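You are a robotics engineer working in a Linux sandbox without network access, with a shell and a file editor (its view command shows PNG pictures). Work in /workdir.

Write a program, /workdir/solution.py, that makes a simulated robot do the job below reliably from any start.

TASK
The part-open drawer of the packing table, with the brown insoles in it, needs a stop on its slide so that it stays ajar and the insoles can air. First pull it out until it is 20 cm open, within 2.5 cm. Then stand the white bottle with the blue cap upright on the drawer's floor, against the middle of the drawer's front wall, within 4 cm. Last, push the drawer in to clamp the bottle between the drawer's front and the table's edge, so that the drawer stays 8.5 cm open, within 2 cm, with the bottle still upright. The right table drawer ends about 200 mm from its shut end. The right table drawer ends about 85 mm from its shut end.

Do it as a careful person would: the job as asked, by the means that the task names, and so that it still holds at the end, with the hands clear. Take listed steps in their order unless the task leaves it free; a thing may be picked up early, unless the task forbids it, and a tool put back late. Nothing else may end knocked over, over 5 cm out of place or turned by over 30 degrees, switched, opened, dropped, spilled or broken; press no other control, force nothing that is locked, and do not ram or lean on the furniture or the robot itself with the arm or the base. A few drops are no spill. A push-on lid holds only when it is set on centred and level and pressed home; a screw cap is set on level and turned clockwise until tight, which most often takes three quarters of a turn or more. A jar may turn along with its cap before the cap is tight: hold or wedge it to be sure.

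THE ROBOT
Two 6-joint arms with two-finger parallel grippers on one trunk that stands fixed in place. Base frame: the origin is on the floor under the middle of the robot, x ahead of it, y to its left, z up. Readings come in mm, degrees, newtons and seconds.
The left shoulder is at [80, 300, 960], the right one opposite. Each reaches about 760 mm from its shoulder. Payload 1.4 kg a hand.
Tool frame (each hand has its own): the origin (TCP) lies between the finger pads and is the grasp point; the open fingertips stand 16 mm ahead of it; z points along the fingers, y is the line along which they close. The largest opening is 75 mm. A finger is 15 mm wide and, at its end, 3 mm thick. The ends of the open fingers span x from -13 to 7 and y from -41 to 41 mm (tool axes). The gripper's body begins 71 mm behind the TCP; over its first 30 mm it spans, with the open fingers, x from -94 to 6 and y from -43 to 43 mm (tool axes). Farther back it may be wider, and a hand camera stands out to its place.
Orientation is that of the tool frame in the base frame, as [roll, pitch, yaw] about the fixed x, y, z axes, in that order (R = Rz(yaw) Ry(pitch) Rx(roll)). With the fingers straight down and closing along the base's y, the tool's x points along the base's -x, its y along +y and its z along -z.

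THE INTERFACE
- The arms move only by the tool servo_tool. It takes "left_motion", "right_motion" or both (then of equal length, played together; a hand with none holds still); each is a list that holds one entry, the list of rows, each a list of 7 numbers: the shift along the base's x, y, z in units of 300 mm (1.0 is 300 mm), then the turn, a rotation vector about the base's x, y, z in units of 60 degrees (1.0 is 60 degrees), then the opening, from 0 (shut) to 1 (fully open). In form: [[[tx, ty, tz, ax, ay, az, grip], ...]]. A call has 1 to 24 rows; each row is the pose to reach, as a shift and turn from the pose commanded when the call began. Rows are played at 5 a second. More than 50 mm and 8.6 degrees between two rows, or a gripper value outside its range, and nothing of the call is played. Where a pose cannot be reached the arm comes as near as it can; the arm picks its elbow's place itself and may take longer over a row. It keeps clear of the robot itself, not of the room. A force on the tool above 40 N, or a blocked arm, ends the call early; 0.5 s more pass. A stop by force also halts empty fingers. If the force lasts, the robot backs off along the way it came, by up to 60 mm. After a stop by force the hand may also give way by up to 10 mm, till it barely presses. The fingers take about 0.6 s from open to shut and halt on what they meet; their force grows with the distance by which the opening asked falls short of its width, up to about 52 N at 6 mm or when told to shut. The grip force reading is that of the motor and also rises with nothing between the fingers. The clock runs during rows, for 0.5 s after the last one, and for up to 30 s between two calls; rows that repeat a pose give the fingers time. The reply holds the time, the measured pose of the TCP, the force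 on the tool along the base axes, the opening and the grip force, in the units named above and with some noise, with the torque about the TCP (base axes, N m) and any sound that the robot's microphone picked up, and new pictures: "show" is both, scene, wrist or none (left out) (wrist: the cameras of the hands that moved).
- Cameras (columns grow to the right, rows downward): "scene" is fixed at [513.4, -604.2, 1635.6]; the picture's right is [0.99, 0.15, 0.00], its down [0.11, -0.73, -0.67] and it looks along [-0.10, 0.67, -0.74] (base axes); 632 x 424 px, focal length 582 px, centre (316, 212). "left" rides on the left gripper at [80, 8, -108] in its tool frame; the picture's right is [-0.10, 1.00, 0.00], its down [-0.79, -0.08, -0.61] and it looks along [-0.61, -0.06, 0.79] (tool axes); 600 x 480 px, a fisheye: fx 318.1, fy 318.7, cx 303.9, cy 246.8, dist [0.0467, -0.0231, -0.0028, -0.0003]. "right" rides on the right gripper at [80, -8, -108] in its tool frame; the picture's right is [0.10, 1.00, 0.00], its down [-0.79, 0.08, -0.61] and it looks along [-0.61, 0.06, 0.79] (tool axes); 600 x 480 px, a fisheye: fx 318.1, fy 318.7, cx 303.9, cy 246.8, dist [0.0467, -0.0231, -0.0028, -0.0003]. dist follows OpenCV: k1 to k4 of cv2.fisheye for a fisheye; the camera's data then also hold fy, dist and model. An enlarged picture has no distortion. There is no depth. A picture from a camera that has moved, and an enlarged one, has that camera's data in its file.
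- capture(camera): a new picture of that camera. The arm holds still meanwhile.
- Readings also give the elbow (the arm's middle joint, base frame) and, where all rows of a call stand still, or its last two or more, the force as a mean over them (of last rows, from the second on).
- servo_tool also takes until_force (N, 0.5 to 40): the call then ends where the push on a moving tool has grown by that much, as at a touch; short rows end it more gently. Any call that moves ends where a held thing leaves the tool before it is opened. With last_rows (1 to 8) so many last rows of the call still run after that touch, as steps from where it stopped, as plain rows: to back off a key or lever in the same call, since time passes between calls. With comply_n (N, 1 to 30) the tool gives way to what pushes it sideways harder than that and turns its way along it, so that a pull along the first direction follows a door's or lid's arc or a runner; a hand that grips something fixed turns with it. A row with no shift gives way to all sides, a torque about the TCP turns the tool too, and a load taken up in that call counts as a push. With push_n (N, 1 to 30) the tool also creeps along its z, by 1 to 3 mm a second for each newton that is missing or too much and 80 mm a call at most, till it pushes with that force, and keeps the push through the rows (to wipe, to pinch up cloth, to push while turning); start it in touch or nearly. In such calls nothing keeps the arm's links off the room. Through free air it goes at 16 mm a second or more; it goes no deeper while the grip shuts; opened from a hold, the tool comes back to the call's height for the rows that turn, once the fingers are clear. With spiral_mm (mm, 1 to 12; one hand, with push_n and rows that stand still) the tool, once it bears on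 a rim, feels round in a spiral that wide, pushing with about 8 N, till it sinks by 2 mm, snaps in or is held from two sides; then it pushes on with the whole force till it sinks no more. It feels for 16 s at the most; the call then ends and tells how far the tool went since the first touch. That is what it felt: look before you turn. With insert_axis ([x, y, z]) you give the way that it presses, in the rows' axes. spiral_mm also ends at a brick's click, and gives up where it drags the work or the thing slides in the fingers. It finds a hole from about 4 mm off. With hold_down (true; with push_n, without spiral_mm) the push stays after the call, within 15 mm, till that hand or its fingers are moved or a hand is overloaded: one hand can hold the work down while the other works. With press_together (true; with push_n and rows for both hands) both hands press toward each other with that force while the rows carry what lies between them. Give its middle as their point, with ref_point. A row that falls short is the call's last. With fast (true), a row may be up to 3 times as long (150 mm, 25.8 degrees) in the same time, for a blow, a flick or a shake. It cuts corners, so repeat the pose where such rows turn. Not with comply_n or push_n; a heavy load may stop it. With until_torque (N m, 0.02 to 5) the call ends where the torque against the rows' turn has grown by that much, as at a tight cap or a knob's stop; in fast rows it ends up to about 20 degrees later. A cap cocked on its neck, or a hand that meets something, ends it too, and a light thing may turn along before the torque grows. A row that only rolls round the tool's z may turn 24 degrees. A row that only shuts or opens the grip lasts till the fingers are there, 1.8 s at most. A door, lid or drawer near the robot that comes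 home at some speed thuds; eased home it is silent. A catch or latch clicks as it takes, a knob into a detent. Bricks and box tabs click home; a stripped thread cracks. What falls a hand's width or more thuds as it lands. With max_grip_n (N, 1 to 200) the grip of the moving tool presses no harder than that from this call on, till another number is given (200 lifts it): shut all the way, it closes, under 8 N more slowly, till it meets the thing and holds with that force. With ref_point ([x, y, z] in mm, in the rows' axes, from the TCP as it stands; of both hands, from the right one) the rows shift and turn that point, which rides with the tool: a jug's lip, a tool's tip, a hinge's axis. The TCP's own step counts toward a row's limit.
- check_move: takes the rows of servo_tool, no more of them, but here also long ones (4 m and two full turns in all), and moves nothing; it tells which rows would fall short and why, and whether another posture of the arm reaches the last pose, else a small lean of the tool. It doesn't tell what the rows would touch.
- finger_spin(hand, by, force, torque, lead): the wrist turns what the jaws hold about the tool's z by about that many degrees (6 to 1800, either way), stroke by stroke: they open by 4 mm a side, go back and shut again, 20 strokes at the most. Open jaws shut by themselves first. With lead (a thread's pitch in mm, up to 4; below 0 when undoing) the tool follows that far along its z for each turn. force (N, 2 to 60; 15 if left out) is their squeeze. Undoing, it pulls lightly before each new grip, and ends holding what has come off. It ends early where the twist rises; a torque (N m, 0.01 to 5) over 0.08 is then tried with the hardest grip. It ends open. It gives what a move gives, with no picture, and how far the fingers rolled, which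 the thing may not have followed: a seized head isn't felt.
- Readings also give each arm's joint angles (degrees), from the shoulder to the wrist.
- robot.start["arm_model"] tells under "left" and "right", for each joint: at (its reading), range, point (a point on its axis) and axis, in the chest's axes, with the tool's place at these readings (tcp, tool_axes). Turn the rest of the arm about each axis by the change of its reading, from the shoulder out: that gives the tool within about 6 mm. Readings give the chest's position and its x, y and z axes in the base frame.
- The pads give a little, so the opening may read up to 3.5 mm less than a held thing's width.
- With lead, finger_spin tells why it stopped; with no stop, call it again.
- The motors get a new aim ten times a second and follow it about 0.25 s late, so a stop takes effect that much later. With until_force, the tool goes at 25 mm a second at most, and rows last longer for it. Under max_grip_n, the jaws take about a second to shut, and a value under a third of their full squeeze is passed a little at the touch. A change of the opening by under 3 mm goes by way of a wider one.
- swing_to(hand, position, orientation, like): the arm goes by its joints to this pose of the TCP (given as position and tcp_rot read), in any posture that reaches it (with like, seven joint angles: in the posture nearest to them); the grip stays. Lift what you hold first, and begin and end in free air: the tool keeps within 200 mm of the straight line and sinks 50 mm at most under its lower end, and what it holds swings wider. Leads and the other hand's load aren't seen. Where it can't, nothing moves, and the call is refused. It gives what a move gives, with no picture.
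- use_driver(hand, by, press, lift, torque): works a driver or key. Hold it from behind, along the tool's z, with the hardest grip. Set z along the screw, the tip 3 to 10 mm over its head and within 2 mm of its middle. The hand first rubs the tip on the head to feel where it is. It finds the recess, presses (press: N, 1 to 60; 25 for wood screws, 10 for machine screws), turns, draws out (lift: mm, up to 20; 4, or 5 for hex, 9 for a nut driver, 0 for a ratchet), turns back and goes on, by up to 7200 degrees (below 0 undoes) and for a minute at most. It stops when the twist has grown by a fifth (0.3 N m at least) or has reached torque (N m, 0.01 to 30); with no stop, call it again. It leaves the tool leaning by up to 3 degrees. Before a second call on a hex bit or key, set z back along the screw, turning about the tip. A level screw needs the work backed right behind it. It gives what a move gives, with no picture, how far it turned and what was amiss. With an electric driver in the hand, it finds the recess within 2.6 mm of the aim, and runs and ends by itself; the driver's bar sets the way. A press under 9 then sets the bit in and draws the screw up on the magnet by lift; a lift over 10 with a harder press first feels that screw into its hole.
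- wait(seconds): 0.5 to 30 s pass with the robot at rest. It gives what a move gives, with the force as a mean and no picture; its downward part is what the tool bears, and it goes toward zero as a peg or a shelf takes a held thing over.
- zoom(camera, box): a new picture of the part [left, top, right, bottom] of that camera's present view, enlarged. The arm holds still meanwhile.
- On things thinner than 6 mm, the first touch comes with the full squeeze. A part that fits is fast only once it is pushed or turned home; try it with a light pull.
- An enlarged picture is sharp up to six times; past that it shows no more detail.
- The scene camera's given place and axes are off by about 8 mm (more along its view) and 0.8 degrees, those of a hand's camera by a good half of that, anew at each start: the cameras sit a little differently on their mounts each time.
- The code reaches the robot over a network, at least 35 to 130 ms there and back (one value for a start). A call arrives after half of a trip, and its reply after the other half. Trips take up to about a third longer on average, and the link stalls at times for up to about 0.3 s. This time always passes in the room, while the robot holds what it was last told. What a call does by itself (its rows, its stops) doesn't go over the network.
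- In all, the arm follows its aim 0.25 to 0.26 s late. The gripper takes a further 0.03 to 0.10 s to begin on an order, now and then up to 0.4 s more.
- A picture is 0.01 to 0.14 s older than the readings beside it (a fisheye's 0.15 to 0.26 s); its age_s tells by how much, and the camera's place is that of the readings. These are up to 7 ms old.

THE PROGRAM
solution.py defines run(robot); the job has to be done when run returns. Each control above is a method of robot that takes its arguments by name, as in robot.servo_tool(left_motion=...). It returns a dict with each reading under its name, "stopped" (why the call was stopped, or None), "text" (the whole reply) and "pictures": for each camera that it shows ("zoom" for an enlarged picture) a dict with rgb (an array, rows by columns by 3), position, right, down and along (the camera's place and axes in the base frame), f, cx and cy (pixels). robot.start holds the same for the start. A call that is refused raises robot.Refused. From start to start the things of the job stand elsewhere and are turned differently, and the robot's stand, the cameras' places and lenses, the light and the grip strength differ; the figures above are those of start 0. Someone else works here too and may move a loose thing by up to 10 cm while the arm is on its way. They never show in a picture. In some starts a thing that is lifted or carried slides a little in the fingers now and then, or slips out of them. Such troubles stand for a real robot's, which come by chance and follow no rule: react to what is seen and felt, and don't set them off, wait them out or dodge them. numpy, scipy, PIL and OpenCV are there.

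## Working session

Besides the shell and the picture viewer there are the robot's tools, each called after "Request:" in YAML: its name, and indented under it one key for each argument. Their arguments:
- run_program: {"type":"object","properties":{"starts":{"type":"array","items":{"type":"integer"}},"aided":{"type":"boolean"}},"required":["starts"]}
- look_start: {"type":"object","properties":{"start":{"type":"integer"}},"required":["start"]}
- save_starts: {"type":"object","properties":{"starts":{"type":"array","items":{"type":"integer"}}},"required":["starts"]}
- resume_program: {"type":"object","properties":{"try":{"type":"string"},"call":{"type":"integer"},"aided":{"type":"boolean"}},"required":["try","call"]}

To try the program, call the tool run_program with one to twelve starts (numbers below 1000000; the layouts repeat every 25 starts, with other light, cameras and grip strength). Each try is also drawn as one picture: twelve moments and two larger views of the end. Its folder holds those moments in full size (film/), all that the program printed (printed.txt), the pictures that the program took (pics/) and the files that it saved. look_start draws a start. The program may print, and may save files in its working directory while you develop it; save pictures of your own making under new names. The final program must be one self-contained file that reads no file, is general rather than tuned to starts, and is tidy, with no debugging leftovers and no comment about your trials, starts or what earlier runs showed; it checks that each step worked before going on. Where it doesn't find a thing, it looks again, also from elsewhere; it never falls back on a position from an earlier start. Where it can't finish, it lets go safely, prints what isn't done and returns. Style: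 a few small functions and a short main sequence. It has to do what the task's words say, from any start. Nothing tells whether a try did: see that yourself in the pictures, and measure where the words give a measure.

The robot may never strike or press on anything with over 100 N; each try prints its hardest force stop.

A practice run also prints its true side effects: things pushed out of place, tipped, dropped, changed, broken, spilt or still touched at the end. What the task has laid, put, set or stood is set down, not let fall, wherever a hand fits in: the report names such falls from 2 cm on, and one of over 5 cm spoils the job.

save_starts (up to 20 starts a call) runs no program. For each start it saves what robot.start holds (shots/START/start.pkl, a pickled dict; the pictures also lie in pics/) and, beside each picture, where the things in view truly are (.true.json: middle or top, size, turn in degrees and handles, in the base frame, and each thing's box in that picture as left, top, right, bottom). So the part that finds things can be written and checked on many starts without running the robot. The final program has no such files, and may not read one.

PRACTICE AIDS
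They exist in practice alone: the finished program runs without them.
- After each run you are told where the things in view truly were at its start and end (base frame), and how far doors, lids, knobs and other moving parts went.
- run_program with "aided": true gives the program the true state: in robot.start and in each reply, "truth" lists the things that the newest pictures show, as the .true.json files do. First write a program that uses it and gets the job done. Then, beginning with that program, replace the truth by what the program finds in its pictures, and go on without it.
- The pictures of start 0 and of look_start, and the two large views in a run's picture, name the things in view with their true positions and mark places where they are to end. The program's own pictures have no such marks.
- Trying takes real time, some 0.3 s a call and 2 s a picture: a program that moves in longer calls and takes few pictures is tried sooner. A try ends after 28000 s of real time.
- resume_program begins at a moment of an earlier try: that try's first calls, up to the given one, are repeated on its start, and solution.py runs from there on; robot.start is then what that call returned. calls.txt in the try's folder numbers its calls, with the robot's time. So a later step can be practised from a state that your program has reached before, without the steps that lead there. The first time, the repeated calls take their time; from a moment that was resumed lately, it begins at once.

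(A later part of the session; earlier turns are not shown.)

```bash
cd /workdir && f(){ awk -v a=$2 -v b=$3 '$1+0>=a && $1+0<=b' runs/$1/trace.txt | cut -c1-175; echo; }; f 017_start4 80 91; f 017_start6 78 84; f 017_start6 113 120; f 017_start7 104 117
```

```text
80 R t 148.3 2 d [-4.7 -1.3 -8.5] [-0.4  0.8 -0.1] -> [515.7, -165.6, 792.7] [179.4, 10.6, -89.4] F [2.5, 1.2, 0.8] gap 47.0 0.1 
81 capture {'camera': 'right'} B[509.0, -85.0, 732.0] tilt 90 cap[511.0, -160.0, 732.0] open 198.0
82 R t 150.9 5 d [ -3.4  11.8 -57.9] [-0.1 -0.  -0.1] -> [512.4, -154.5, 735.3] [179.5, 10.7, -89.3] F [0.6, -0.1, 1.5] gap 47.0 0.1 
83 R t 153.5 5 d [0. 0. 0.] [0. 0. 0.] -> [511.0, -154.7, 732.3] [179.5, 10.5, -89.5] F [-5.0, -2.3, 0.9] gap 32.1 6.8 
84 R t 155.8 6 d [ 0.4 30.3 47.6] [ 1.4 -0.7 -2.1] -> [504.4, -130.3, 765.0] [178.3, 10.6, -92.1] F [-1.7, -1.2, -2.6] gap 30.9 5.3 
85 R t 157.0 3 d [ 7.   5.9 14.9] [ 1.3 -1.9  0.2] -> [509.5, -125.2, 776.3] [179.4, 11.7, -91.6] F [-4.6, -1.5, -2.7] gap 30.9 5.6 
86 R t 158.8 6 d [ 0.8 31.  43.8] [ 3.9 -3.  -7.1] -> [510.1, -93.7, 819.3] [-177.7, 15.6, -98.0] F [-3.1, -1.4, -3.0] gap 30.7 4.8 
87 R t 160.4 5 d [-0.8 29.6 32.8] [  6.5  -3.5 -11.7] -> [512.0, -61.7, 852.8] [-175.4, 22.4, -108.9] F [6.1, 2.5, -1.5] gap 30.7 4.8 
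88 R t 161.7 4 d [-3.8 27.7 19.7] [  9.1  -4.9 -16.4] -> [503.3, -35.5, 865.8] [-175.4, 31.0, -125.8] F [5.7, 2.0, -2.6] gap 30.7 5.0 
89 R t 162.7 2 d [4.9 1.5 6.7] [ 1.3 -1.2  0.4] -> [506.9, -35.1, 871.3] [-174.7, 32.4, -125.5] F [1.0, 0.9, -3.5] gap 30.7 4.8 
90 R t 165.2 5 d [ 0.3 31.3  8.3] [ 11.6  -6.5 -20.6] -> [517.3, 1.1, 893.9] [-178.1, 48.1, -148.2] F [-1.1, -1.1, -1.3] gap 12.6 0.1 stopped in row 5 (right hand): the held t
91 R t 166.7 5 d [0. 0. 0.] [0. 0. 0.] -> [517.5, 0.8, 893.9] [-178.1, 48.1, -148.2] F [-0.4, 0.2, 0.2] gap 0.0 45.2 

78 R t 144.5 2 d [-2.3 -1.3 -2.2] [-0.2  0.5  0.2] -> [498.7, -142.7, 791.9] [-179.4, 0.7, -90.7] F [0.4, -1.0, 1.4] gap 47.0 0.2 
79 capture {'camera': 'right'} B[502.0, -76.0, 732.0] tilt 90 cap[501.0, -151.0, 732.0] open 200.2
80 R t 147.2 5 d [  0.7  -1.3 -59.5] [-0.   0.   0.1] -> [499.2, -142.5, 732.7] [-179.5, 0.6, -90.7] F [1.4, 0.6, 0.1] gap 47.0 0.1 
81 R t 149.4 5 d [0. 0. 0.] [0. 0. 0.] -> [498.9, -144.0, 732.8] [-179.6, 0.0, -90.6] F [0.1, -0.4, 2.3] gap 37.0 9.1 
82 R t 150.6 6 d [ 1.9 31.1 46.6] [ 2.2 -1.  -2.3] -> [495.4, -140.2, 738.3] [179.7, -0.1, -91.4] F [1.3, 0.5, 0.5] gap 33.8 7.4 stopped in row 4 (right hand): the held thing 
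83 R t 152.7 10 d [ 7.1 56.9 83.2] [ 7.1 -4.5 -8.1] -> [497.7, -106.3, 786.6] [-178.4, 4.3, -96.9] F [0.9, 0.5, 0.4] gap 23.4 0.0 stopped in row 8 (right hand): the held thing
84 R t 155.0 9 d [ 6.4 52.6 68.4] [ 10.7  -6.9 -13.6] -> [500.1, -57.2, 841.1] [-175.1, 14.6, -109.4] F [2.6, 0.6, -1.1] gap 0.0 2.7 

113 capture {'camera': 'right'} B[491.0, -50.0, 732.0] tilt 90 cap[488.0, -125.0, 732.0] open 200.2
114 R t 209.5 3 d [ -1.6   3.8 -36.3] [ 0.1 -0.1 -0. ] -> [483.2, -117.1, 793.1] [-177.5, 1.4, -92.2] F [-0.1, -0.8, 1.1] gap 46.6 0.0 
115 capture {'camera': 'right'} B[491.0, -50.0, 732.0] tilt 90 cap[488.0, -125.0, 732.0] open 200.2
116 R t 212.5 6 d [  3.1   0.9 -62. ] [ 0.  -0.  -0.3] -> [484.7, -116.4, 729.7] [-177.9, 1.2, -92.5] F [-2.7, -0.9, 2.5] gap 46.8 0.2 
117 R t 213.5 2 d [1.6 0.2 1.4] [ 0.2 -0.4 -0. ] -> [485.8, -116.1, 729.7] [-177.7, 1.3, -92.7] F [-2.7, -2.0, 1.6] gap 46.8 0.0 
118 R t 215.5 5 d [0. 0. 0.] [0. 0. 0.] -> [487.5, -115.0, 730.0] [-177.2, 1.4, -92.6] F [2.1, 0.3, 1.2] gap 41.4 4.4 
119 R t 217.0 5 d [0. 0. 0.] [0. 0. 0.] -> [490.6, -115.8, 732.7] [-176.6, 1.4, -92.8] F [-1.6, -1.4, 2.6] gap 30.8 57.1 
120 R t 219.7 10 d [  0.    0.  164.5] [0. 0. 0.] -> [484.8, -119.0, 875.0] [-178.4, 0.5, -92.8] F [1.5, 0.9, 0.2] gap 0.0 29.3 stopped in row 10 (right hand): the held thing 

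104 L t 197.2 2 d [-2.9  0.3 -5.4] [0.4 0.6 0. ] -> [460.7, 37.4, 863.6] [177.8, 27.4, 179.9] F [-0.3, 0.4, 1.6] gap 46.7 0.0 
105 capture {'camera': 'left'} B[542.0, 40.0, 771.0] tilt 54 cap[481.0, 40.0, 814.0] open 201.4
106 L t 199.9 5 d [ 26.6   0.4 -49.1] [-0.3 -0.3  0. ] -> [483.8, 39.0, 810.8] [177.5, 26.9, 180.0] F [-6.2, 3.3, 1.1] gap 46.7 0.0 
107 L t 200.9 2 d [ 3.5 -1.2  3.7] [-0.5 -0.8 -0.2] -> [487.1, 37.5, 811.9] [178.2, 27.5, 179.9] F [-2.3, 0.8, -0.3] gap 46.7 0.0 
108 L t 202.0 2 d [0.2 0.3 2.6] [ 0.1 -0.2  0.2] -> [488.4, 36.9, 812.8] [178.3, 27.7, 180.0] F [0.5, 0.0, 0.2] gap 46.7 0.1 
109 L t 203.0 2 d [-1.1  0.9  1.7] [ 0.2 -0.   0.1] -> [487.9, 37.4, 812.4] [178.2, 27.6, -180.0] F [2.5, -2.2, -0.4] gap 46.7 0.0 
110 L t 206.1 5 d [0. 0. 0.] [0. 0. 0.] -> [486.5, 37.9, 811.2] [178.1, 27.5, 179.7] F [1.9, -1.7, -0.1] gap 32.4 5.9 
111 L t 207.6 4 d [15.2 -1.7 25.2] [-0.3 -0.8 -0.8] -> [499.3, 35.9, 836.3] [178.1, 28.2, 179.2] F [-4.2, 2.7, 0.3] gap 30.5 5.5 stopped in row 4 (left hand): the held thing l
112 L t 209.0 4 d [16.3 -0.8 21.8] [-0.9 -2.1 -3.5] -> [509.5, 37.1, 847.7] [178.0, 29.0, 175.9] F [-3.3, 2.4, -1.9] gap 30.5 6.3 
113 L t 210.2 3 d [ 6.1 -2.  10.4] [-1.  -1.2 -0.3] -> [513.1, 36.5, 852.5] [178.7, 29.3, 175.8] F [-0.7, -0.1, -3.0] gap 30.5 6.6 
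114 L t 211.6 4 d [16.3 -2.6 22.8] [-1.5 -4.3 -5.2] -> [529.7, 34.7, 868.8] [-180.0, 32.9, 171.3] F [5.6, -3.9, -2.6] gap 30.5 6.4 
115 L t 212.7 2 d [-0.3 -0.8  6.5] [-0.  -0.9  0. ] -> [528.7, 34.1, 873.9] [-179.9, 33.4, 171.3] F [1.2, -2.0, -2.8] gap 30.5 5.9 
116 L t 213.9 3 d [14.6 -1.3 12.5] [-1.4 -5.1 -7.4] -> [542.3, 31.5, 886.2] [-179.1, 38.3, 164.2] F [4.1, -2.9, -2.3] gap 30.8 6.3 
117 L t 215.1 3 d [14.8  0.1  4. ] [-1.8 -6.5 -9.4] -> [556.2, 31.6, 886.3] [-179.5, 44.4, 154.9] F [3.4, -2.2, -3.1] gap 30.8 6.5 
```

```bash
cd /workdir && g(){ grep -B4 -A10 ">> lower" runs/$1/trace.txt | grep -v drawer | cut -c1-165 | head -$2; echo; }; g 017_start4 30; g 017_start2 14
```

```text
   fit_bottle 0.43 cap [ 36.9   3.3 173.9] foot [29.7  2.7 21.1] tilt 3 | true cap [ 36.   8. 172.] foot [34.  6. 19.] abs err [ 4.7 -2.9  1.7] 1.1 s
174 L t 315.2 2 d [-6.9  0.6 -3.1] [ 0.2 -2.7 -0. ] -> [451.9, 29.0, 881.1] [179.9, 51.8, 150.1] F [4.1, -2.2, -2.7] gap 30.4 59.1 
175 capture {'camera': 'right'} B[457.0, 37.0, 799.0] tilt 2 cap[455.0, 37.0, 873.0] open 198.1
   fit_bottle 0.41 cap [ 31.1   2.9 171.1] foot [28.8  1.9 18.1] tilt 1 | true cap [ 30.   7. 169.] foot [34.1  7.  16.1] abs err [ 5.  -2.2  1.8] 1.1 s
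>> lower 18.256873281863022
176 L t 317.8 4 d [-0.  -0.  -9.1] [0. 0. 0.] -> [452.2, 28.9, 879.8] [-180.0, 52.6, 150.2] F [1.8, -1.3, -1.0] gap 30.4 58.5 
177 L t 319.1 4 d [-0.  -0.  -8.5] [0. 0. 0.] -> [453.5, 27.9, 875.8] [-179.9, 53.2, 150.3] F [0.1, 0.0, -0.2] gap 30.4 59.4 
178 L t 320.3 3 d [-0.  -0.  -6.5] [0. 0. 0.] -> [453.6, 28.5, 869.4] [-179.9, 53.2, 150.4] F [0.2, 1.2, -0.3] gap 30.4 58.8 
179 L t 321.3 2 d [-0.  -0.  -3.3] [0. 0. 0.] -> [453.7, 28.4, 865.7] [-179.9, 53.2, 150.4] F [-0.9, -0.6, -0.1] gap 30.4 59.4 
180 L t 322.3 2 d [-0.  -0.  -2.5] [0. 0. 0.] -> [454.8, 27.5, 865.7] [-179.8, 53.5, 150.4] F [-0.5, 0.2, 1.0] gap 30.4 58.6 
>> let_go
181 L t 324.1 5 d [0. 0. 0.] [0. 0. 0.] -> [460.0, 23.6, 871.9] [-179.4, 55.6, 150.8] F [-0.1, 0.2, 0.0] gap 67.4 0.1 
182 L t 325.6 5 d [-21.5  12.3  66.9] [0. 0. 0.] -> [440.0, 36.9, 934.6] [-179.5, 55.7, 150.6] F [0.9, -0.9, -1.4] gap 67.4 0.0 
183 L t 328.2 10 d [-41.5 262.2 -48.7] [14.2 54.  27. ] -> [396.5, 294.9, 892.6] [-179.3, 1.4, 179.8] F [-5.6, -0.2, -0.3] gap 67.4 0.2 
184 L t 329.2 2 d [ 2.   4.2 -6.7] [0.2 1.  0.1] -> [397.7, 298.1, 886.6] [-179.6, 0.2, 179.7] F [-4.5, -0.6, -0.2] gap 67.4 0.2 
--
233 L t 410.6 2 d [-4.  -1.2 -4.9] [ 0.1 -1.9 -0. ] -> [453.3, 29.0, 885.0] [-179.2, 61.8, 150.3] F [2.3, -1.4, -1.8] gap 30.4 58.7 
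234 L t 411.6 2 d [-1.5  0.6 -3.9] [ 0.6  0.2 -0. ] -> [451.8, 29.3, 883.1] [-179.2, 61.7, 150.2] F [1.9, -1.2, -1.7] gap 30.4 59.1 
235 capture {'camera': 'right'} B[457.0, 36.0, 800.0] tilt 2 cap[455.0, 37.0, 874.0] open 198.1
   fit_bottle 0.43 cap [ 30.2  -2.5 174.5] foot [29.2 -4.3 21.5] tilt 1 | true cap [ 30.   7. 170.] foot [34.1  4.9 17.1] abs err [ 3.5 -6.7  3.9] 0.9 s
>> lower 20.547786389282237
236 L t 414.0 4 d [ -0.  -0. -10.] [0. 0. 0.] -> [452.7, 28.2, 877.8] [-179.1, 62.2, 150.3] F [1.1, 0.6, -0.2] gap 30.4 58.7 
237 L t 415.1 3 d [-0.  -0.  -7.6] [0. 0. 0.] -> [451.6, 28.8, 870.5] [-179.1, 62.2, 150.3] F [0.9, -0.8, 1.8] gap 30.4 58.4 
238 L t 416.1 2 d [-0. -0. -4.] [0. 0. 0.] -> [451.6, 28.9, 867.3] [-179.1, 62.3, 150.3] F [-0.3, 2.0, -0.3] gap 30.4 58.8 
239 L t 417.1 2 d [-0.  -0.  -2.5] [0. 0. 0.] -> [452.6, 28.3, 866.3] [-179.0, 62.6, 150.4] F [0.3, -0.2, -1.0] gap 30.4 58.6 
240 L t 418.1 2 d [-0.  -0.  -2.5] [0. 0. 0.] -> [454.0, 27.6, 866.3] [-178.9, 63.2, 150.6] F [-0.8, 0.9, 0.2] gap 30.4 58.7 
>> let_go
241 L t 419.9 5 d [0. 0. 0.] [0. 0. 0.] -> [457.0, 25.8, 871.2] [-179.3, 64.5, 150.6] F [-1.0, 0.9, 0.9] gap 67.4 0.1 
242 L t 421.4 5 d [-23.4  13.6  62.9] [0. 0. 0.] -> [437.9, 36.9, 936.5] [-179.0, 65.7, 150.6] F [3.0, -1.9, -1.8] gap 67.4 0.2 
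243 L t 424.2 11 d [-39.4 262.2 -50.6] [17.2 63.7 26.3] -> [394.8, 297.1, 888.7] [-179.4, 0.5, 179.6] F [-6.8, -0.5, -0.4] gap 67.4 0.0 

   fit_bottle 0.5 cap [ 35.3  -3.6 176.6] foot [35.1 -3.7 23.6] tilt 0 | true cap [ 33.   1. 175.] foot [37.1 -1.1 22.1] abs err [-0.1 -6.9 -1.6] 1.0 s
97 L t 171.4 2 d [-5.3  0.2 -5.6] [ 0.1 -0.1 -0. ] -> [452.9, 80.0, 872.7] [-178.9, 62.5, 155.4] F [3.5, -0.2, -3.0] gap 31.0 51.3 
98 capture {'camera': 'right'} B[455.0, 81.0, 801.0] tilt 2 cap[452.0, 82.0, 876.0] open 199.8
   fit_bottle 0.44 cap [ 31.5  -8.1 177.1] foot [ 27.8 -24.4  25. ] tilt 6 | true cap [ 29.   2. 172.] foot [35.1 -0.  19.1] abs err [  0.1 -12.5   1.8] 1.0 s
>> lower 22.022524123064045
99 L t 173.8 4 d [ -0.  -0. -10.] [0. 0. 0.] -> [452.6, 78.5, 868.3] [-178.7, 63.0, 155.7] F [0.2, 0.6, 0.5] gap 31.0 51.4 
100 L t 175.2 4 d [-0.  -0.  -8.8] [0. 0. 0.] -> [452.5, 78.0, 859.0] [-178.7, 63.1, 155.7] F [-0.4, 0.6, 0.6] gap 31.0 51.3 
101 L t 176.4 3 d [-0.  -0.  -4.2] [0. 0. 0.] -> [452.9, 78.4, 855.8] [-178.7, 63.1, 155.7] F [0.5, 0.8, 0.6] gap 31.0 51.1 
102 L t 177.4 2 d [-0.  -0.  -2.6] [0. 0. 0.] -> [453.5, 77.6, 855.0] [-178.6, 63.6, 155.8] F [0.9, -0.1, 1.7] gap 31.0 50.9 
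>> let_go
103 L t 179.2 5 d [0. 0. 0.] [0. 0. 0.] -> [458.1, 75.4, 862.1] [-178.1, 65.7, 156.5] F [-0.3, 1.5, 0.8] gap 67.9 0.0 
104 L t 180.8 5 d [-24.7  11.8  62.3] [0. 0. 0.] -> [437.4, 84.7, 930.3] [-177.7, 67.0, 156.8] F [2.5, -1.4, -1.7] gap 67.9 0.2 
105 L t 183.6 11 d [-39.8 215.1 -45.7] [16.3 65.4 21.7] -> [394.6, 299.6, 884.5] [179.8, 0.2, 179.7] F [-5.6, 0.1, -0.2] gap 67.9 0.2 
106 capture {'camera': 'right'} B[460.0, 77.0, 783.0] tilt 0 cap[460.0, 77.0, 857.0] open 199.8
```

```bash
cd /workdir; ls; wc -l src/*.py dev/*.py; cat src/a_vision.py
```

```text
dev
mk.sh
pics
runs
shots
solution.py
src
start0
tab.py
  390 src/a_vision.py
  117 src/b_arm.py
  280 src/c_job.py
   43 dev/base.py
   29 dev/cam.py
   14 dev/data.py
   10 dev/drop.py
   14 dev/e1.py
   32 dev/e2.py
   49 dev/e3.py
   16 dev/e4.py
   18 dev/e5.py
   21 dev/e6.py
   15 dev/e7.py
   23 dev/fits.py
   36 dev/hook.py
   42 dev/kin.py
    9 dev/oracle.py
   12 dev/sheet.py
   12 dev/show.py
    6 dev/sim.py
   18 dev/sum.py
   30 dev/t1.py
    9 dev/t10.py
    9 dev/t11.py
   11 dev/t12.py
    8 dev/t13.py
   15 dev/t14.py
   11 dev/t15.py
   39 dev/t2.py
   32 dev/t3.py
   16 dev/t4.py
   44 dev/t5.py
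   22 dev/t6.py
   15 dev/t7.py
   37 dev/t8.py
   20 dev/t9.py
   30 dev/watch.py
 1554 total
"""Prop the table drawer ajar with the bottle: pull it out, stand the bottle in it, push it home.

Drawer, bottle and fingers are found by fitting their outlines to the edges in the pictures.
The arms are soft, so every move is repeated until the readings or the pictures confirm it.
All lengths are in mm, all angles in degrees.
"""
from functools import partial

import cv2
import numpy as np
from scipy.spatial.transform import Rotation

UP = np.array([0.0, 0.0, 1.0])

# The furniture, in drawer axes: from the foot of the front wall's middle, x into the table, z up.
FLOOR_HEIGHT = 704.0
PANEL, PANEL_HALF, PANEL_TOP, PANEL_BOTTOM = 17.0, 250.0, 98.0, -11.0
SIDE_HALF, SIDE_THICK, SIDE_TOP, DEPTH = 232.5, 3.0, 93.0, 360.0
HANDLE, HANDLE_HALF, HANDLE_RADIUS = np.array([-51.0, 0.0, 40.0]), 71.5, 5.5
TABLE_UNDER, TABLE_TOP = 103.5, 136.0
OVERHANG = 24.5  # the table's edge lies this much less than the opening from the front wall

# The bottle: heights over its foot with their radii, and the heights of the middles of band and cap.
BODY = np.array([[4, 28], [106, 28], [111, 27], [136, 14.5]])
CAP = np.array([[145, 16], [161, 16]])
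RADIUS, BAND_HEIGHT, CAP_HEIGHT = 28.0, 88.7, 153.0

# How much of an outline has to lie on edges for the thing to count as seen.
DRAWER_SUPPORT, BOTTLE_SUPPORT, CLEAR_SUPPORT = 0.45, 0.38, 0.55

# A finger's silhouette as its camera sees it, in tool axes with y counted from the pad.
FINGER = np.array([[-37, 0, -31], [-6.5, 0, 13.3], [6.1, 0, 14.1], [7.4, 2.1, 13.4], [6.9, 7.4, -13], [7.2, 23, -51]])


def unit(v):
    v = np.asarray(v, float)
    return v / np.maximum(np.linalg.norm(v, axis=-1, keepdims=True), 1e-9)


def turn(vector):
    """Rotation matrices for rotation vectors."""
    return Rotation.from_rotvec(vector, degrees=True).as_matrix()


def spin(points, matrices):
    return points @ np.swapaxes(matrices, -1, -2)


def box_distance(points, boxes):
    """Distance from each point to the nearest of the boxes, negative inside one."""
    out = np.maximum(boxes[:, 0] - points[..., None, :], points[..., None, :] - boxes[:, 1])
    return (np.linalg.norm(np.maximum(out, 0), axis=-1) + np.minimum(out.max(-1), 0)).min(-1)


class View:
    """A picture with its camera, whose direction may be off by a turn of about slack round the pivot."""

    def __init__(self, picture):
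        self.rgb = picture["rgb"]
        self.image = cv2.GaussianBlur(np.log(self.rgb.astype(np.float32) + 20), (0, 0), 0.8)
        self.place = np.array(picture["position"], float)
        self.axes = Rotation.from_matrix(np.transpose([picture[k] for k in ("right", "down", "along")])).as_matrix()
        self.focal = np.array([picture["f"], picture.get("fy", picture["f"])])
        self.centre = np.array([picture["cx"], picture["cy"]])
        self.lens = np.r_[picture["dist"][::-1], 1] if picture.get("model") == "fisheye" else None
        self.pivot, self.slack = self.place, 0.6
        self.free = np.zeros(self.rgb.shape[:2], np.float32)
        self.free[4:-4, 4:-4] = 1

    def project(self, points):
        p = (points - self.place) @ self.axes
        if self.lens is None:
            return p[..., :2] / np.maximum(p[..., 2:], 1) * self.focal + self.centre
        angle = np.minimum(np.arctan2(np.linalg.norm(p[..., :2], axis=-1), p[..., 2]), 1.5)[..., None]
        return unit(p[..., :2]) * angle * np.polyval(self.lens, angle ** 2) * self.focal + self.centre

    def ray(self, pixel):
        m = (np.asarray(pixel) - self.centre) / self.focal
        if self.lens is None:
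            return self.axes @ unit([*m, 1])
        angle = np.linalg.norm(m)
        for _ in range(6):
            angle = np.linalg.norm(m) / np.polyval(self.lens, angle ** 2)
        return self.axes @ [*(unit(m) * np.sin(angle)), np.cos(angle)]

    def correct(self, rotation):
        self.place, self.axes = self.pivot + turn(rotation) @ (self.place - self.pivot), turn(rotation) @ self.axes

    def hide(self, corners):
        """Disregard the part of the picture that a convex body with these corners covers."""
        cv2.fillConvexPoly(self.free, cv2.convexHull(self.project(corners).astype(np.int32)), 0)


def sample(image, pixels):
    maps = pixels.reshape(-1, pixels.shape[-2], 2).astype(np.float32)
    return cv2.remap(image, maps, None, cv2.INTER_LINEAR).reshape(pixels.shape[:-1] + image.shape[2:])


def trace(view, outline, poses):
    """Pixels and normals of an outline in each pose, which of them show, and which have a bright side.

    An outline gives points, their directions along the edge, and those two flags.
    """
    points, along, shown, sided = outline(view, np.atleast_2d(poses))
    pixels = view.project(points)
    tangent = unit(view.project(points + along) - pixels)
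    return pixels, tangent[..., ::-1] * [1, -1], shown * sample(view.free, pixels), sided


def support(view, outline, poses, blur=1.0):
    """For each pose, the share of the outline that lies on like-directed edges of the picture."""
    smooth = cv2.GaussianBlur(view.image, (0, 0), blur)
    slopes = [cv2.Sobel(smooth, -1, *order) * blur / 8 for order in ((1, 0), (0, 1))]
    scores = []
    for batch in np.array_split(np.atleast_2d(poses), 1 + len(np.atleast_2d(poses)) // 1000):
        pixels, normal, shown, sided = trace(view, outline, batch)
        gx, gy = (sample(slope, pixels) for slope in slopes)
        across = gx * normal[..., :1] + gy * normal[..., 1:]
        total = np.sqrt((gx ** 2 + gy ** 2).sum(-1))
        match = (np.linalg.norm(across, axis=-1) / (total + 1e-6)) ** 8 * total / (total + 0.02)
        match *= ~sided | (across.sum(-1) > 0)
        scores.append((match * shown).sum(-1) / (shown.sum(-1) + 0.1 * shown.shape[-1]))
    return np.concatenate(scores)


def edge_offsets(view, pixels, normal, sided, reach):
    """How far along its normal each pixel finds an edge, and how distinct that edge is."""
    steps = np.arange(-reach - 1.5, reach + 1.6, 0.5)
    profile = sample(view.image, pixels[:, None] + steps[:, None] * normal[:, None])
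    change = profile[:, 4:] - profile[:, :-4]
    size = np.linalg.norm(change, axis=-1) * (~sided[:, None] | (change.sum(-1) > 0))
    left, middle, right, steps = size[:, :-2], size[:, 1:-1], size[:, 2:], steps[3:-3]
    merit = (middle >= left) * (middle > right) * middle / (middle + 0.15)
    pick = np.arange(len(pixels)), np.argmax(merit * np.exp(-0.7 * (steps / reach) ** 2), axis=1)
    fraction = (right - left)[pick] / np.maximum((2 * middle - left - right)[pick], 1e-6)
    return steps[pick[1]] + 0.25 * np.clip(fraction, -1, 1), merit[pick]


def refine(view, outline, pose, guess, spread):
    """Pull an outline onto the nearby edges; the guess and its spread hold what these leave open."""
    for reach in (8, 6, 4, 3, 2, 2):
        pixels, normal, shown, sided = trace(view, outline, np.vstack([pose, pose + 0.01 * np.diag(spread)]))
        offsets, merit = edge_offsets(view, pixels[0], normal[0], sided, reach)
        slopes = 100 * ((pixels[1:] - pixels[0]) * normal[0]).sum(-1)
        step = np.zeros(len(pose))
        for scale in (reach / 2, reach / 3, reach / 4):
            weighted = slopes * 0.3 * merit * shown[0] / (1 + ((offsets - step @ slopes) / scale) ** 2)
            step = np.linalg.solve(weighted @ slopes.T + np.eye(len(pose)), weighted @ offsets + (guess - pose) / spread)
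        pose = pose + step * spread
    return pose


def scatter(poses, spread, count):
    poses = np.atleast_2d(poses)
    noise = np.random.default_rng(0).normal(size=(count, *poses.shape))
    return np.vstack([poses, *(poses + spread * noise)])


def best_fit(view, outline, trials, spread, guess=None):
    """Shake and refine the most promising trial poses. Gives the best pose and its support."""
    for blur, shake in ((4, 0.4), (2.5, 0.2)):
        trials = scatter(trials[np.argsort(-support(view, outline, trials, blur))[:40]], shake * spread, 30)
    trials = trials[np.argsort(-support(view, outline, trials, 2))[:100:10]]
    fits = np.array([refine(view, outline, trial, trial if guess is None else guess, spread) for trial in trials])
    scores = support(view, outline, fits)
    return fits[np.argmax(scores)], scores.max()


def fit_near(view, outline, guess, spread):
    return best_fit(view, outline, scatter(guess, spread, 3000), spread, guess)


def strokes(lines, spacing):
    """Points along lines (from, to, mark), with their directions and marks."""
    points, along, marks = [], [], []
    for start, end, mark in lines:
        way = np.subtract(end, start)
        count = max(3, int(np.linalg.norm(way) / spacing))
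        points += [start + way * (i + 0.5) / count for i in range(count)]
        along += [unit(way)] * count
        marks += [mark] * count
    return np.array(points), np.array(along), np.array(marks)


class Drawer:
    """Where the drawer is and how far it is open."""

    def __init__(self, pose):
        self.pose = np.array(pose[:5], float)
        self.origin, self.opening = self.pose[:3], self.pose[4]
        self.axes = turn(UP * self.pose[3])
        self.inward, self.edge = self.axes[:, 0], self.opening - OVERHANG

    def point(self, local):
        return self.origin + spin(np.asarray(local, float), self.axes)

    def local(self, points):
        return (points - self.origin) @ self.axes

    def opened_to(self, opening):
        return Drawer([*self.point([self.opening - opening, 0, 0]), self.pose[3], opening])

    def boxes(self):
        """Floor, front panel, side walls and table top as pairs of corners in drawer axes."""
        inner = SIDE_HALF - SIDE_THICK
        return np.array([[[0, -inner, -50], [DEPTH, inner, 0]],
                         [[-PANEL, -PANEL_HALF, PANEL_BOTTOM], [0, PANEL_HALF, PANEL_TOP]],
                         [[0, -SIDE_HALF, -5], [DEPTH, -inner, SIDE_TOP]],
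                         [[0, inner, -5], [DEPTH, SIDE_HALF, SIDE_TOP]],
                         [[self.edge, -1000, TABLE_UNDER], [1000, 1000, TABLE_TOP]]])

    def in_sight(self, eye, points):
        """Which points, in drawer axes like the eye, the furniture does not cover."""
        boxes = self.boxes()[1:] + [[1], [-1]]
        crossings = (boxes - eye) / (points - eye + 1e-6)[..., None, None, :]
        enter, leave = crossings.min(-2).max(-1), crossings.max(-2).min(-1)
        return ~((enter < leave) & (enter < 1) & (leave > 0)).any(-1)


def drawer_lines():
    """The edges of the furniture. A "lit" edge is brighter on its left, seen from above."""
    rim = [(-PANEL, PANEL_HALF), (-PANEL, -PANEL_HALF), (0, -PANEL_HALF), (0, PANEL_HALF)]
    lines = [((*rim[i - 1], PANEL_TOP), (*rim[i], PANEL_TOP), "lit") for i in range(4)]
    lines += [((-PANEL, -PANEL_HALF, PANEL_BOTTOM), (-PANEL, PANEL_HALF, PANEL_BOTTOM), "plain")]
    lines += [((0, -400, z), (0, 400, z), "table") for z in (TABLE_UNDER, TABLE_TOP)]
    for s in (-1, 1):
        lines += [((-PANEL, s * PANEL_HALF, PANEL_BOTTOM), (-PANEL, s * PANEL_HALF, PANEL_TOP), "plain")] * 2
        lines += [(*((2, s * SIDE_HALF, SIDE_TOP), (170, s * SIDE_HALF, SIDE_TOP))[::-s], "lit")] * 2
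        lines += [(HANDLE + [0, s * 60, 0], HANDLE - [0, s * 60, 0], "rod")] * 2
        lines += [(*(HANDLE + [10, s * HANDLE_HALF, 0], HANDLE + [32, s * HANDLE_HALF, 0])[::k], "rod") for k in (-1, 1)]
    return strokes(lines, 18)


DRAWER_POINTS, DRAWER_ALONG, DRAWER_MARKS = drawer_lines()


def drawer_outline(view, poses):
    """Poses: the drawer's origin, its yaw, its opening, and the turn that corrects the camera."""
    axes, fix = turn(poses[:, 3:4] * UP), turn(-poses[:, 5:])
    typical = Drawer(np.median(poses, axis=0))
    eye = typical.local(view.place)
    flank = unit(np.cross(DRAWER_ALONG, DRAWER_POINTS - eye)) * HANDLE_RADIUS * (DRAWER_MARKS == "rod")[:, None]
    shift = np.outer(DRAWER_MARKS == "table", [1, 0, 0])
    shown = typical.in_sight(eye, DRAWER_POINTS + shift * typical.edge)
    local = DRAWER_POINTS + flank + shift * (poses[:, 4, None, None] - OVERHANG)
    points = view.pivot + spin(poses[:, None, :3] + spin(local, axes) - view.pivot, fix)
    return points, spin(DRAWER_ALONG, fix @ axes), shown, DRAWER_MARKS == "lit"


def fit_drawer(view, drawer):
    """The drawer near its last known pose, or None. Also corrects the view's direction."""
    spread = np.r_[10, 10, 8, 0.3, 6, [view.slack] * 3]
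    pose, score = fit_near(view, drawer_outline, np.r_[drawer.pose, 0, 0, 0], spread)
    if score < DRAWER_SUPPORT:
        return None
    view.correct(pose[5:])
    return Drawer(pose)


def search_drawer(view):
    """The part-open drawer anywhere before the robot, or None."""
    grid = np.meshgrid(np.arange(280, 720, 10), np.arange(-300, 301, 30), FLOOR_HEIGHT, np.arange(-15, 16, 3), 150, 0, 0, 0)
    spread = np.r_[12, 25, 6, 2.5, 25, [view.slack] * 3]
    pose, score = best_fit(view, drawer_outline, np.reshape(grid, (8, -1)).T, spread)
    openings = pose + np.outer(np.arange(80, 240, 2) - pose[4], np.eye(8)[4])
    pose = openings[np.argmax(support(view, drawer_outline, openings, 1.5))]
    return fit_drawer(view, Drawer(pose))


def tool_pose(reply, hand):
    axes = Rotation.from_euler("xyz", reply[hand + "_tcp_rot"], degrees=True).as_matrix()
    return np.array(reply[hand + "_position"], float), axes


def finger_corners(gap):
    return [((FINGER + [0, gap / 2, 0]) * [1, side, 1])[::side] for side in (-1, 1)]


def mount_error(reply, hand):
    """How far the hand's camera sits from its given place, in tool axes, judged by the fingers."""
    tcp, axes = tool_pose(reply, hand)
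    fingers = finger_corners(reply[hand + "_finger_gap"])
    points, along, dark = strokes([(a, b, True) for f in fingers for a, b in zip(f, f[1:])], 4)

    def outline(view, errors):
        return tcp + spin(points - errors[:, None], axes), spin(along, axes), dark, dark

    return fit_near(View(reply["pictures"][hand]), outline, np.zeros(3), np.full(3, 4.5))


def hand_view(reply, hand, error):
    """The picture of a hand's camera, put in its true place and without the gripper."""
    view = View(reply["pictures"][hand])
    tcp, axes = tool_pose(reply, hand)
    view.place, view.pivot, view.slack = view.place + axes @ error, tcp, 3.0
    body = [(x, y, z) for x, z in ((0, -66), (0, -125)) for y in (-64, -30, 0, 30, 64)]
    for part in [*finger_corners(reply[hand + "_finger_gap"]), body]:
        view.hide(tcp + spin(np.vstack([part, part * np.array([1, 1, 0]) + [0, 0, -66]]), axes))
    view.free = cv2.erode(view.free, np.ones((7, 7)))
    return view


def bottle_lines():
    """Rows of height, radius, taper and bearing: first along the two flanks, then round the rims."""
    sides = [(a, b, (b[1] - a[1]) / (b[0] - a[0])) for part in (BODY, CAP, CAP) for a, b in zip(part, part[1:])]
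    points, _, tapers = strokes(sides, 5)
    flanks = [(*point, taper, side) for point, taper in zip(points, tapers) for side in (-1, 1)]
    rims = [(3, 27, 80), (BAND_HEIGHT - 4.7, RADIUS, 60), (BAND_HEIGHT + 4.7, RADIUS, 60), (140, 16, 60), (*CAP[1], 170)]
    rims = [(height, radius, 0, bearing) for height, radius, half in rims for bearing in np.arange(-half, half + 1, 20)]
    return np.array(flanks + rims), np.arange(len(flanks + rims)) < len(flanks)


BOTTLE_LINES, BOTTLE_FLANKS = bottle_lines()


def bottle_outline(view, poses, drawer=None):
    """Poses: the middle of the cap and the direction of the axis, from the foot to the cap."""
    height, radius, taper, bearing = BOTTLE_LINES.T[..., None]
    axis = unit(poses[:, None, 3:])
    foot = poses[:, None, :3] - CAP_HEIGHT * axis
    eye_height = ((view.place - foot) * axis).sum(-1, keepdims=True)
    facing = view.place - foot - eye_height * axis
    grazing = (radius - taper * (height - eye_height)) / np.linalg.norm(facing, axis=-1, keepdims=True)
    flank = BOTTLE_FLANKS[:, None]
    angle = np.where(flank, bearing * np.arccos(np.clip(grazing, -1, 1)), np.radians(bearing))
    outward = unit(facing) * np.cos(angle) + np.cross(axis, unit(facing)) * np.sin(angle)
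    points = foot + height * axis + radius * outward
    shown = (flank | (np.cos(angle) > grazing) | (height == CAP[1, 0]) & (eye_height > height))[..., 0]
    if drawer:
        shown &= drawer.in_sight(drawer.local(view.place), drawer.local(points))
    return points, np.where(flank, axis + taper * outward, np.cross(axis, outward)), shown, np.zeros(len(height), bool)


class Bottle:
    """Where the bottle is and how it leans, with the drawer as the same picture shows it."""

    def __init__(self, pose, drawer, score=0):
        self.cap, self.axis, self.drawer, self.score = np.array(pose[:3]), unit(pose[3:]), drawer, score
        self.foot, self.tilt = self.cap - CAP_HEIGHT * self.axis, np.degrees(np.arccos(self.axis[2]))


def tealness(colours):
    red, green, blue = np.moveaxis(colours, -1, 0)
    return (green - red) * ((green - red > 0.2) & (blue - green > -0.05) & (blue - green < 0.5 * (green - red)))


def painted(view, poses):
    """Which poses have teal where their cap is and white on their shoulder."""
    axis = unit(poses[:, None, 3:])
    facing = unit(np.cross(np.cross(axis, view.place - poses[:, None, :3]), axis))
    spots = poses[:, None, :3] + axis * [[0], [5], [-32], [-48]] + facing * [[14], [8], [22], [28]]
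    colours = sample(view.image, view.project(spots))
    cap, shoulder = colours[:, :2], colours[:, 2:]
    white = (np.ptp(shoulder, axis=-1) < 0.2) & (shoulder[..., 0] > cap[..., :1].min(1) + 0.5)
    return (tealness(cap) > 0).any(1) & white.all(1)


def fit_bottle(view, drawer, guess, spread=12):
    """The bottle near this pose, or None."""
    pose, score = fit_near(view, partial(bottle_outline, drawer=drawer), guess, np.repeat([spread, 0.07], 3))
    return Bottle(pose, drawer, score) if score > BOTTLE_SUPPORT else None


def resting(drawer, poses, slack):
    """Which poses of the bottle rest on the table or on the drawer's floor, clear of the walls."""
    cap, axis = drawer.local(poses[:, :3]), poses[:, 3:] @ drawer.axes
    lowest = cap[:, 2] - CAP_HEIGHT * axis[:, 2] - RADIUS * np.linalg.norm(axis[:, :2], axis=1)
    body = cap[:, None] + axis[:, None] * (np.array([[28], [65], [105]]) - CAP_HEIGHT)
    x, y = body[:, 1, 0], np.abs(body[:, 1, 1])
    on_table = (np.abs(lowest - TABLE_TOP) < slack) & (x > drawer.edge - slack) & (x < drawer.edge + 400) & (y < 600)
    in_drawer = (np.abs(lowest) < slack) & (x > 0) & (x < DEPTH) & (y < SIDE_HALF)
    return (on_table | in_drawer) & (box_distance(body, drawer.boxes()).min(1) > RADIUS - slack)


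def search_bottle(view, drawer, slack=15):
    """The bottle, standing, leaning or lying, with its cap at one of the teal patches, or None."""
    teal = tealness(view.image) * view.free
    count, patches, _, centres = cv2.connectedComponentsWithStats(np.uint8(teal > 0))
    strongest = np.argsort(-np.bincount(patches.ravel(), teal.ravel()))[:min(6, count - 1)]
    caps = [view.place + far * view.ray(centres[i]) for i in strongest for far in np.geomspace(100, 1800, 130)]
    axes = [UP] + [turn(UP * yaw) @ turn([0, tilt, 0]) @ UP for tilt in range(15, 91, 15) for yaw in range(0, 360, 10)]
    trials = np.c_[np.repeat(np.reshape(caps, (-1, 3)), len(axes), 0), np.tile(axes, (len(caps), 1))]

    def outline(view, poses):
        points, along, shown, sided = bottle_outline(view, poses, drawer)
        return points, along, shown & (resting(drawer, poses, slack) & painted(view, poses))[:, None], sided

    trials = trials[resting(drawer, trials, slack)]
    pose, score = best_fit(view, outline, trials, np.repeat([8, 0.12], 3)) if len(trials) else (None, 0)
    return Bottle(pose, drawer, score) if score > BOTTLE_SUPPORT else None
```

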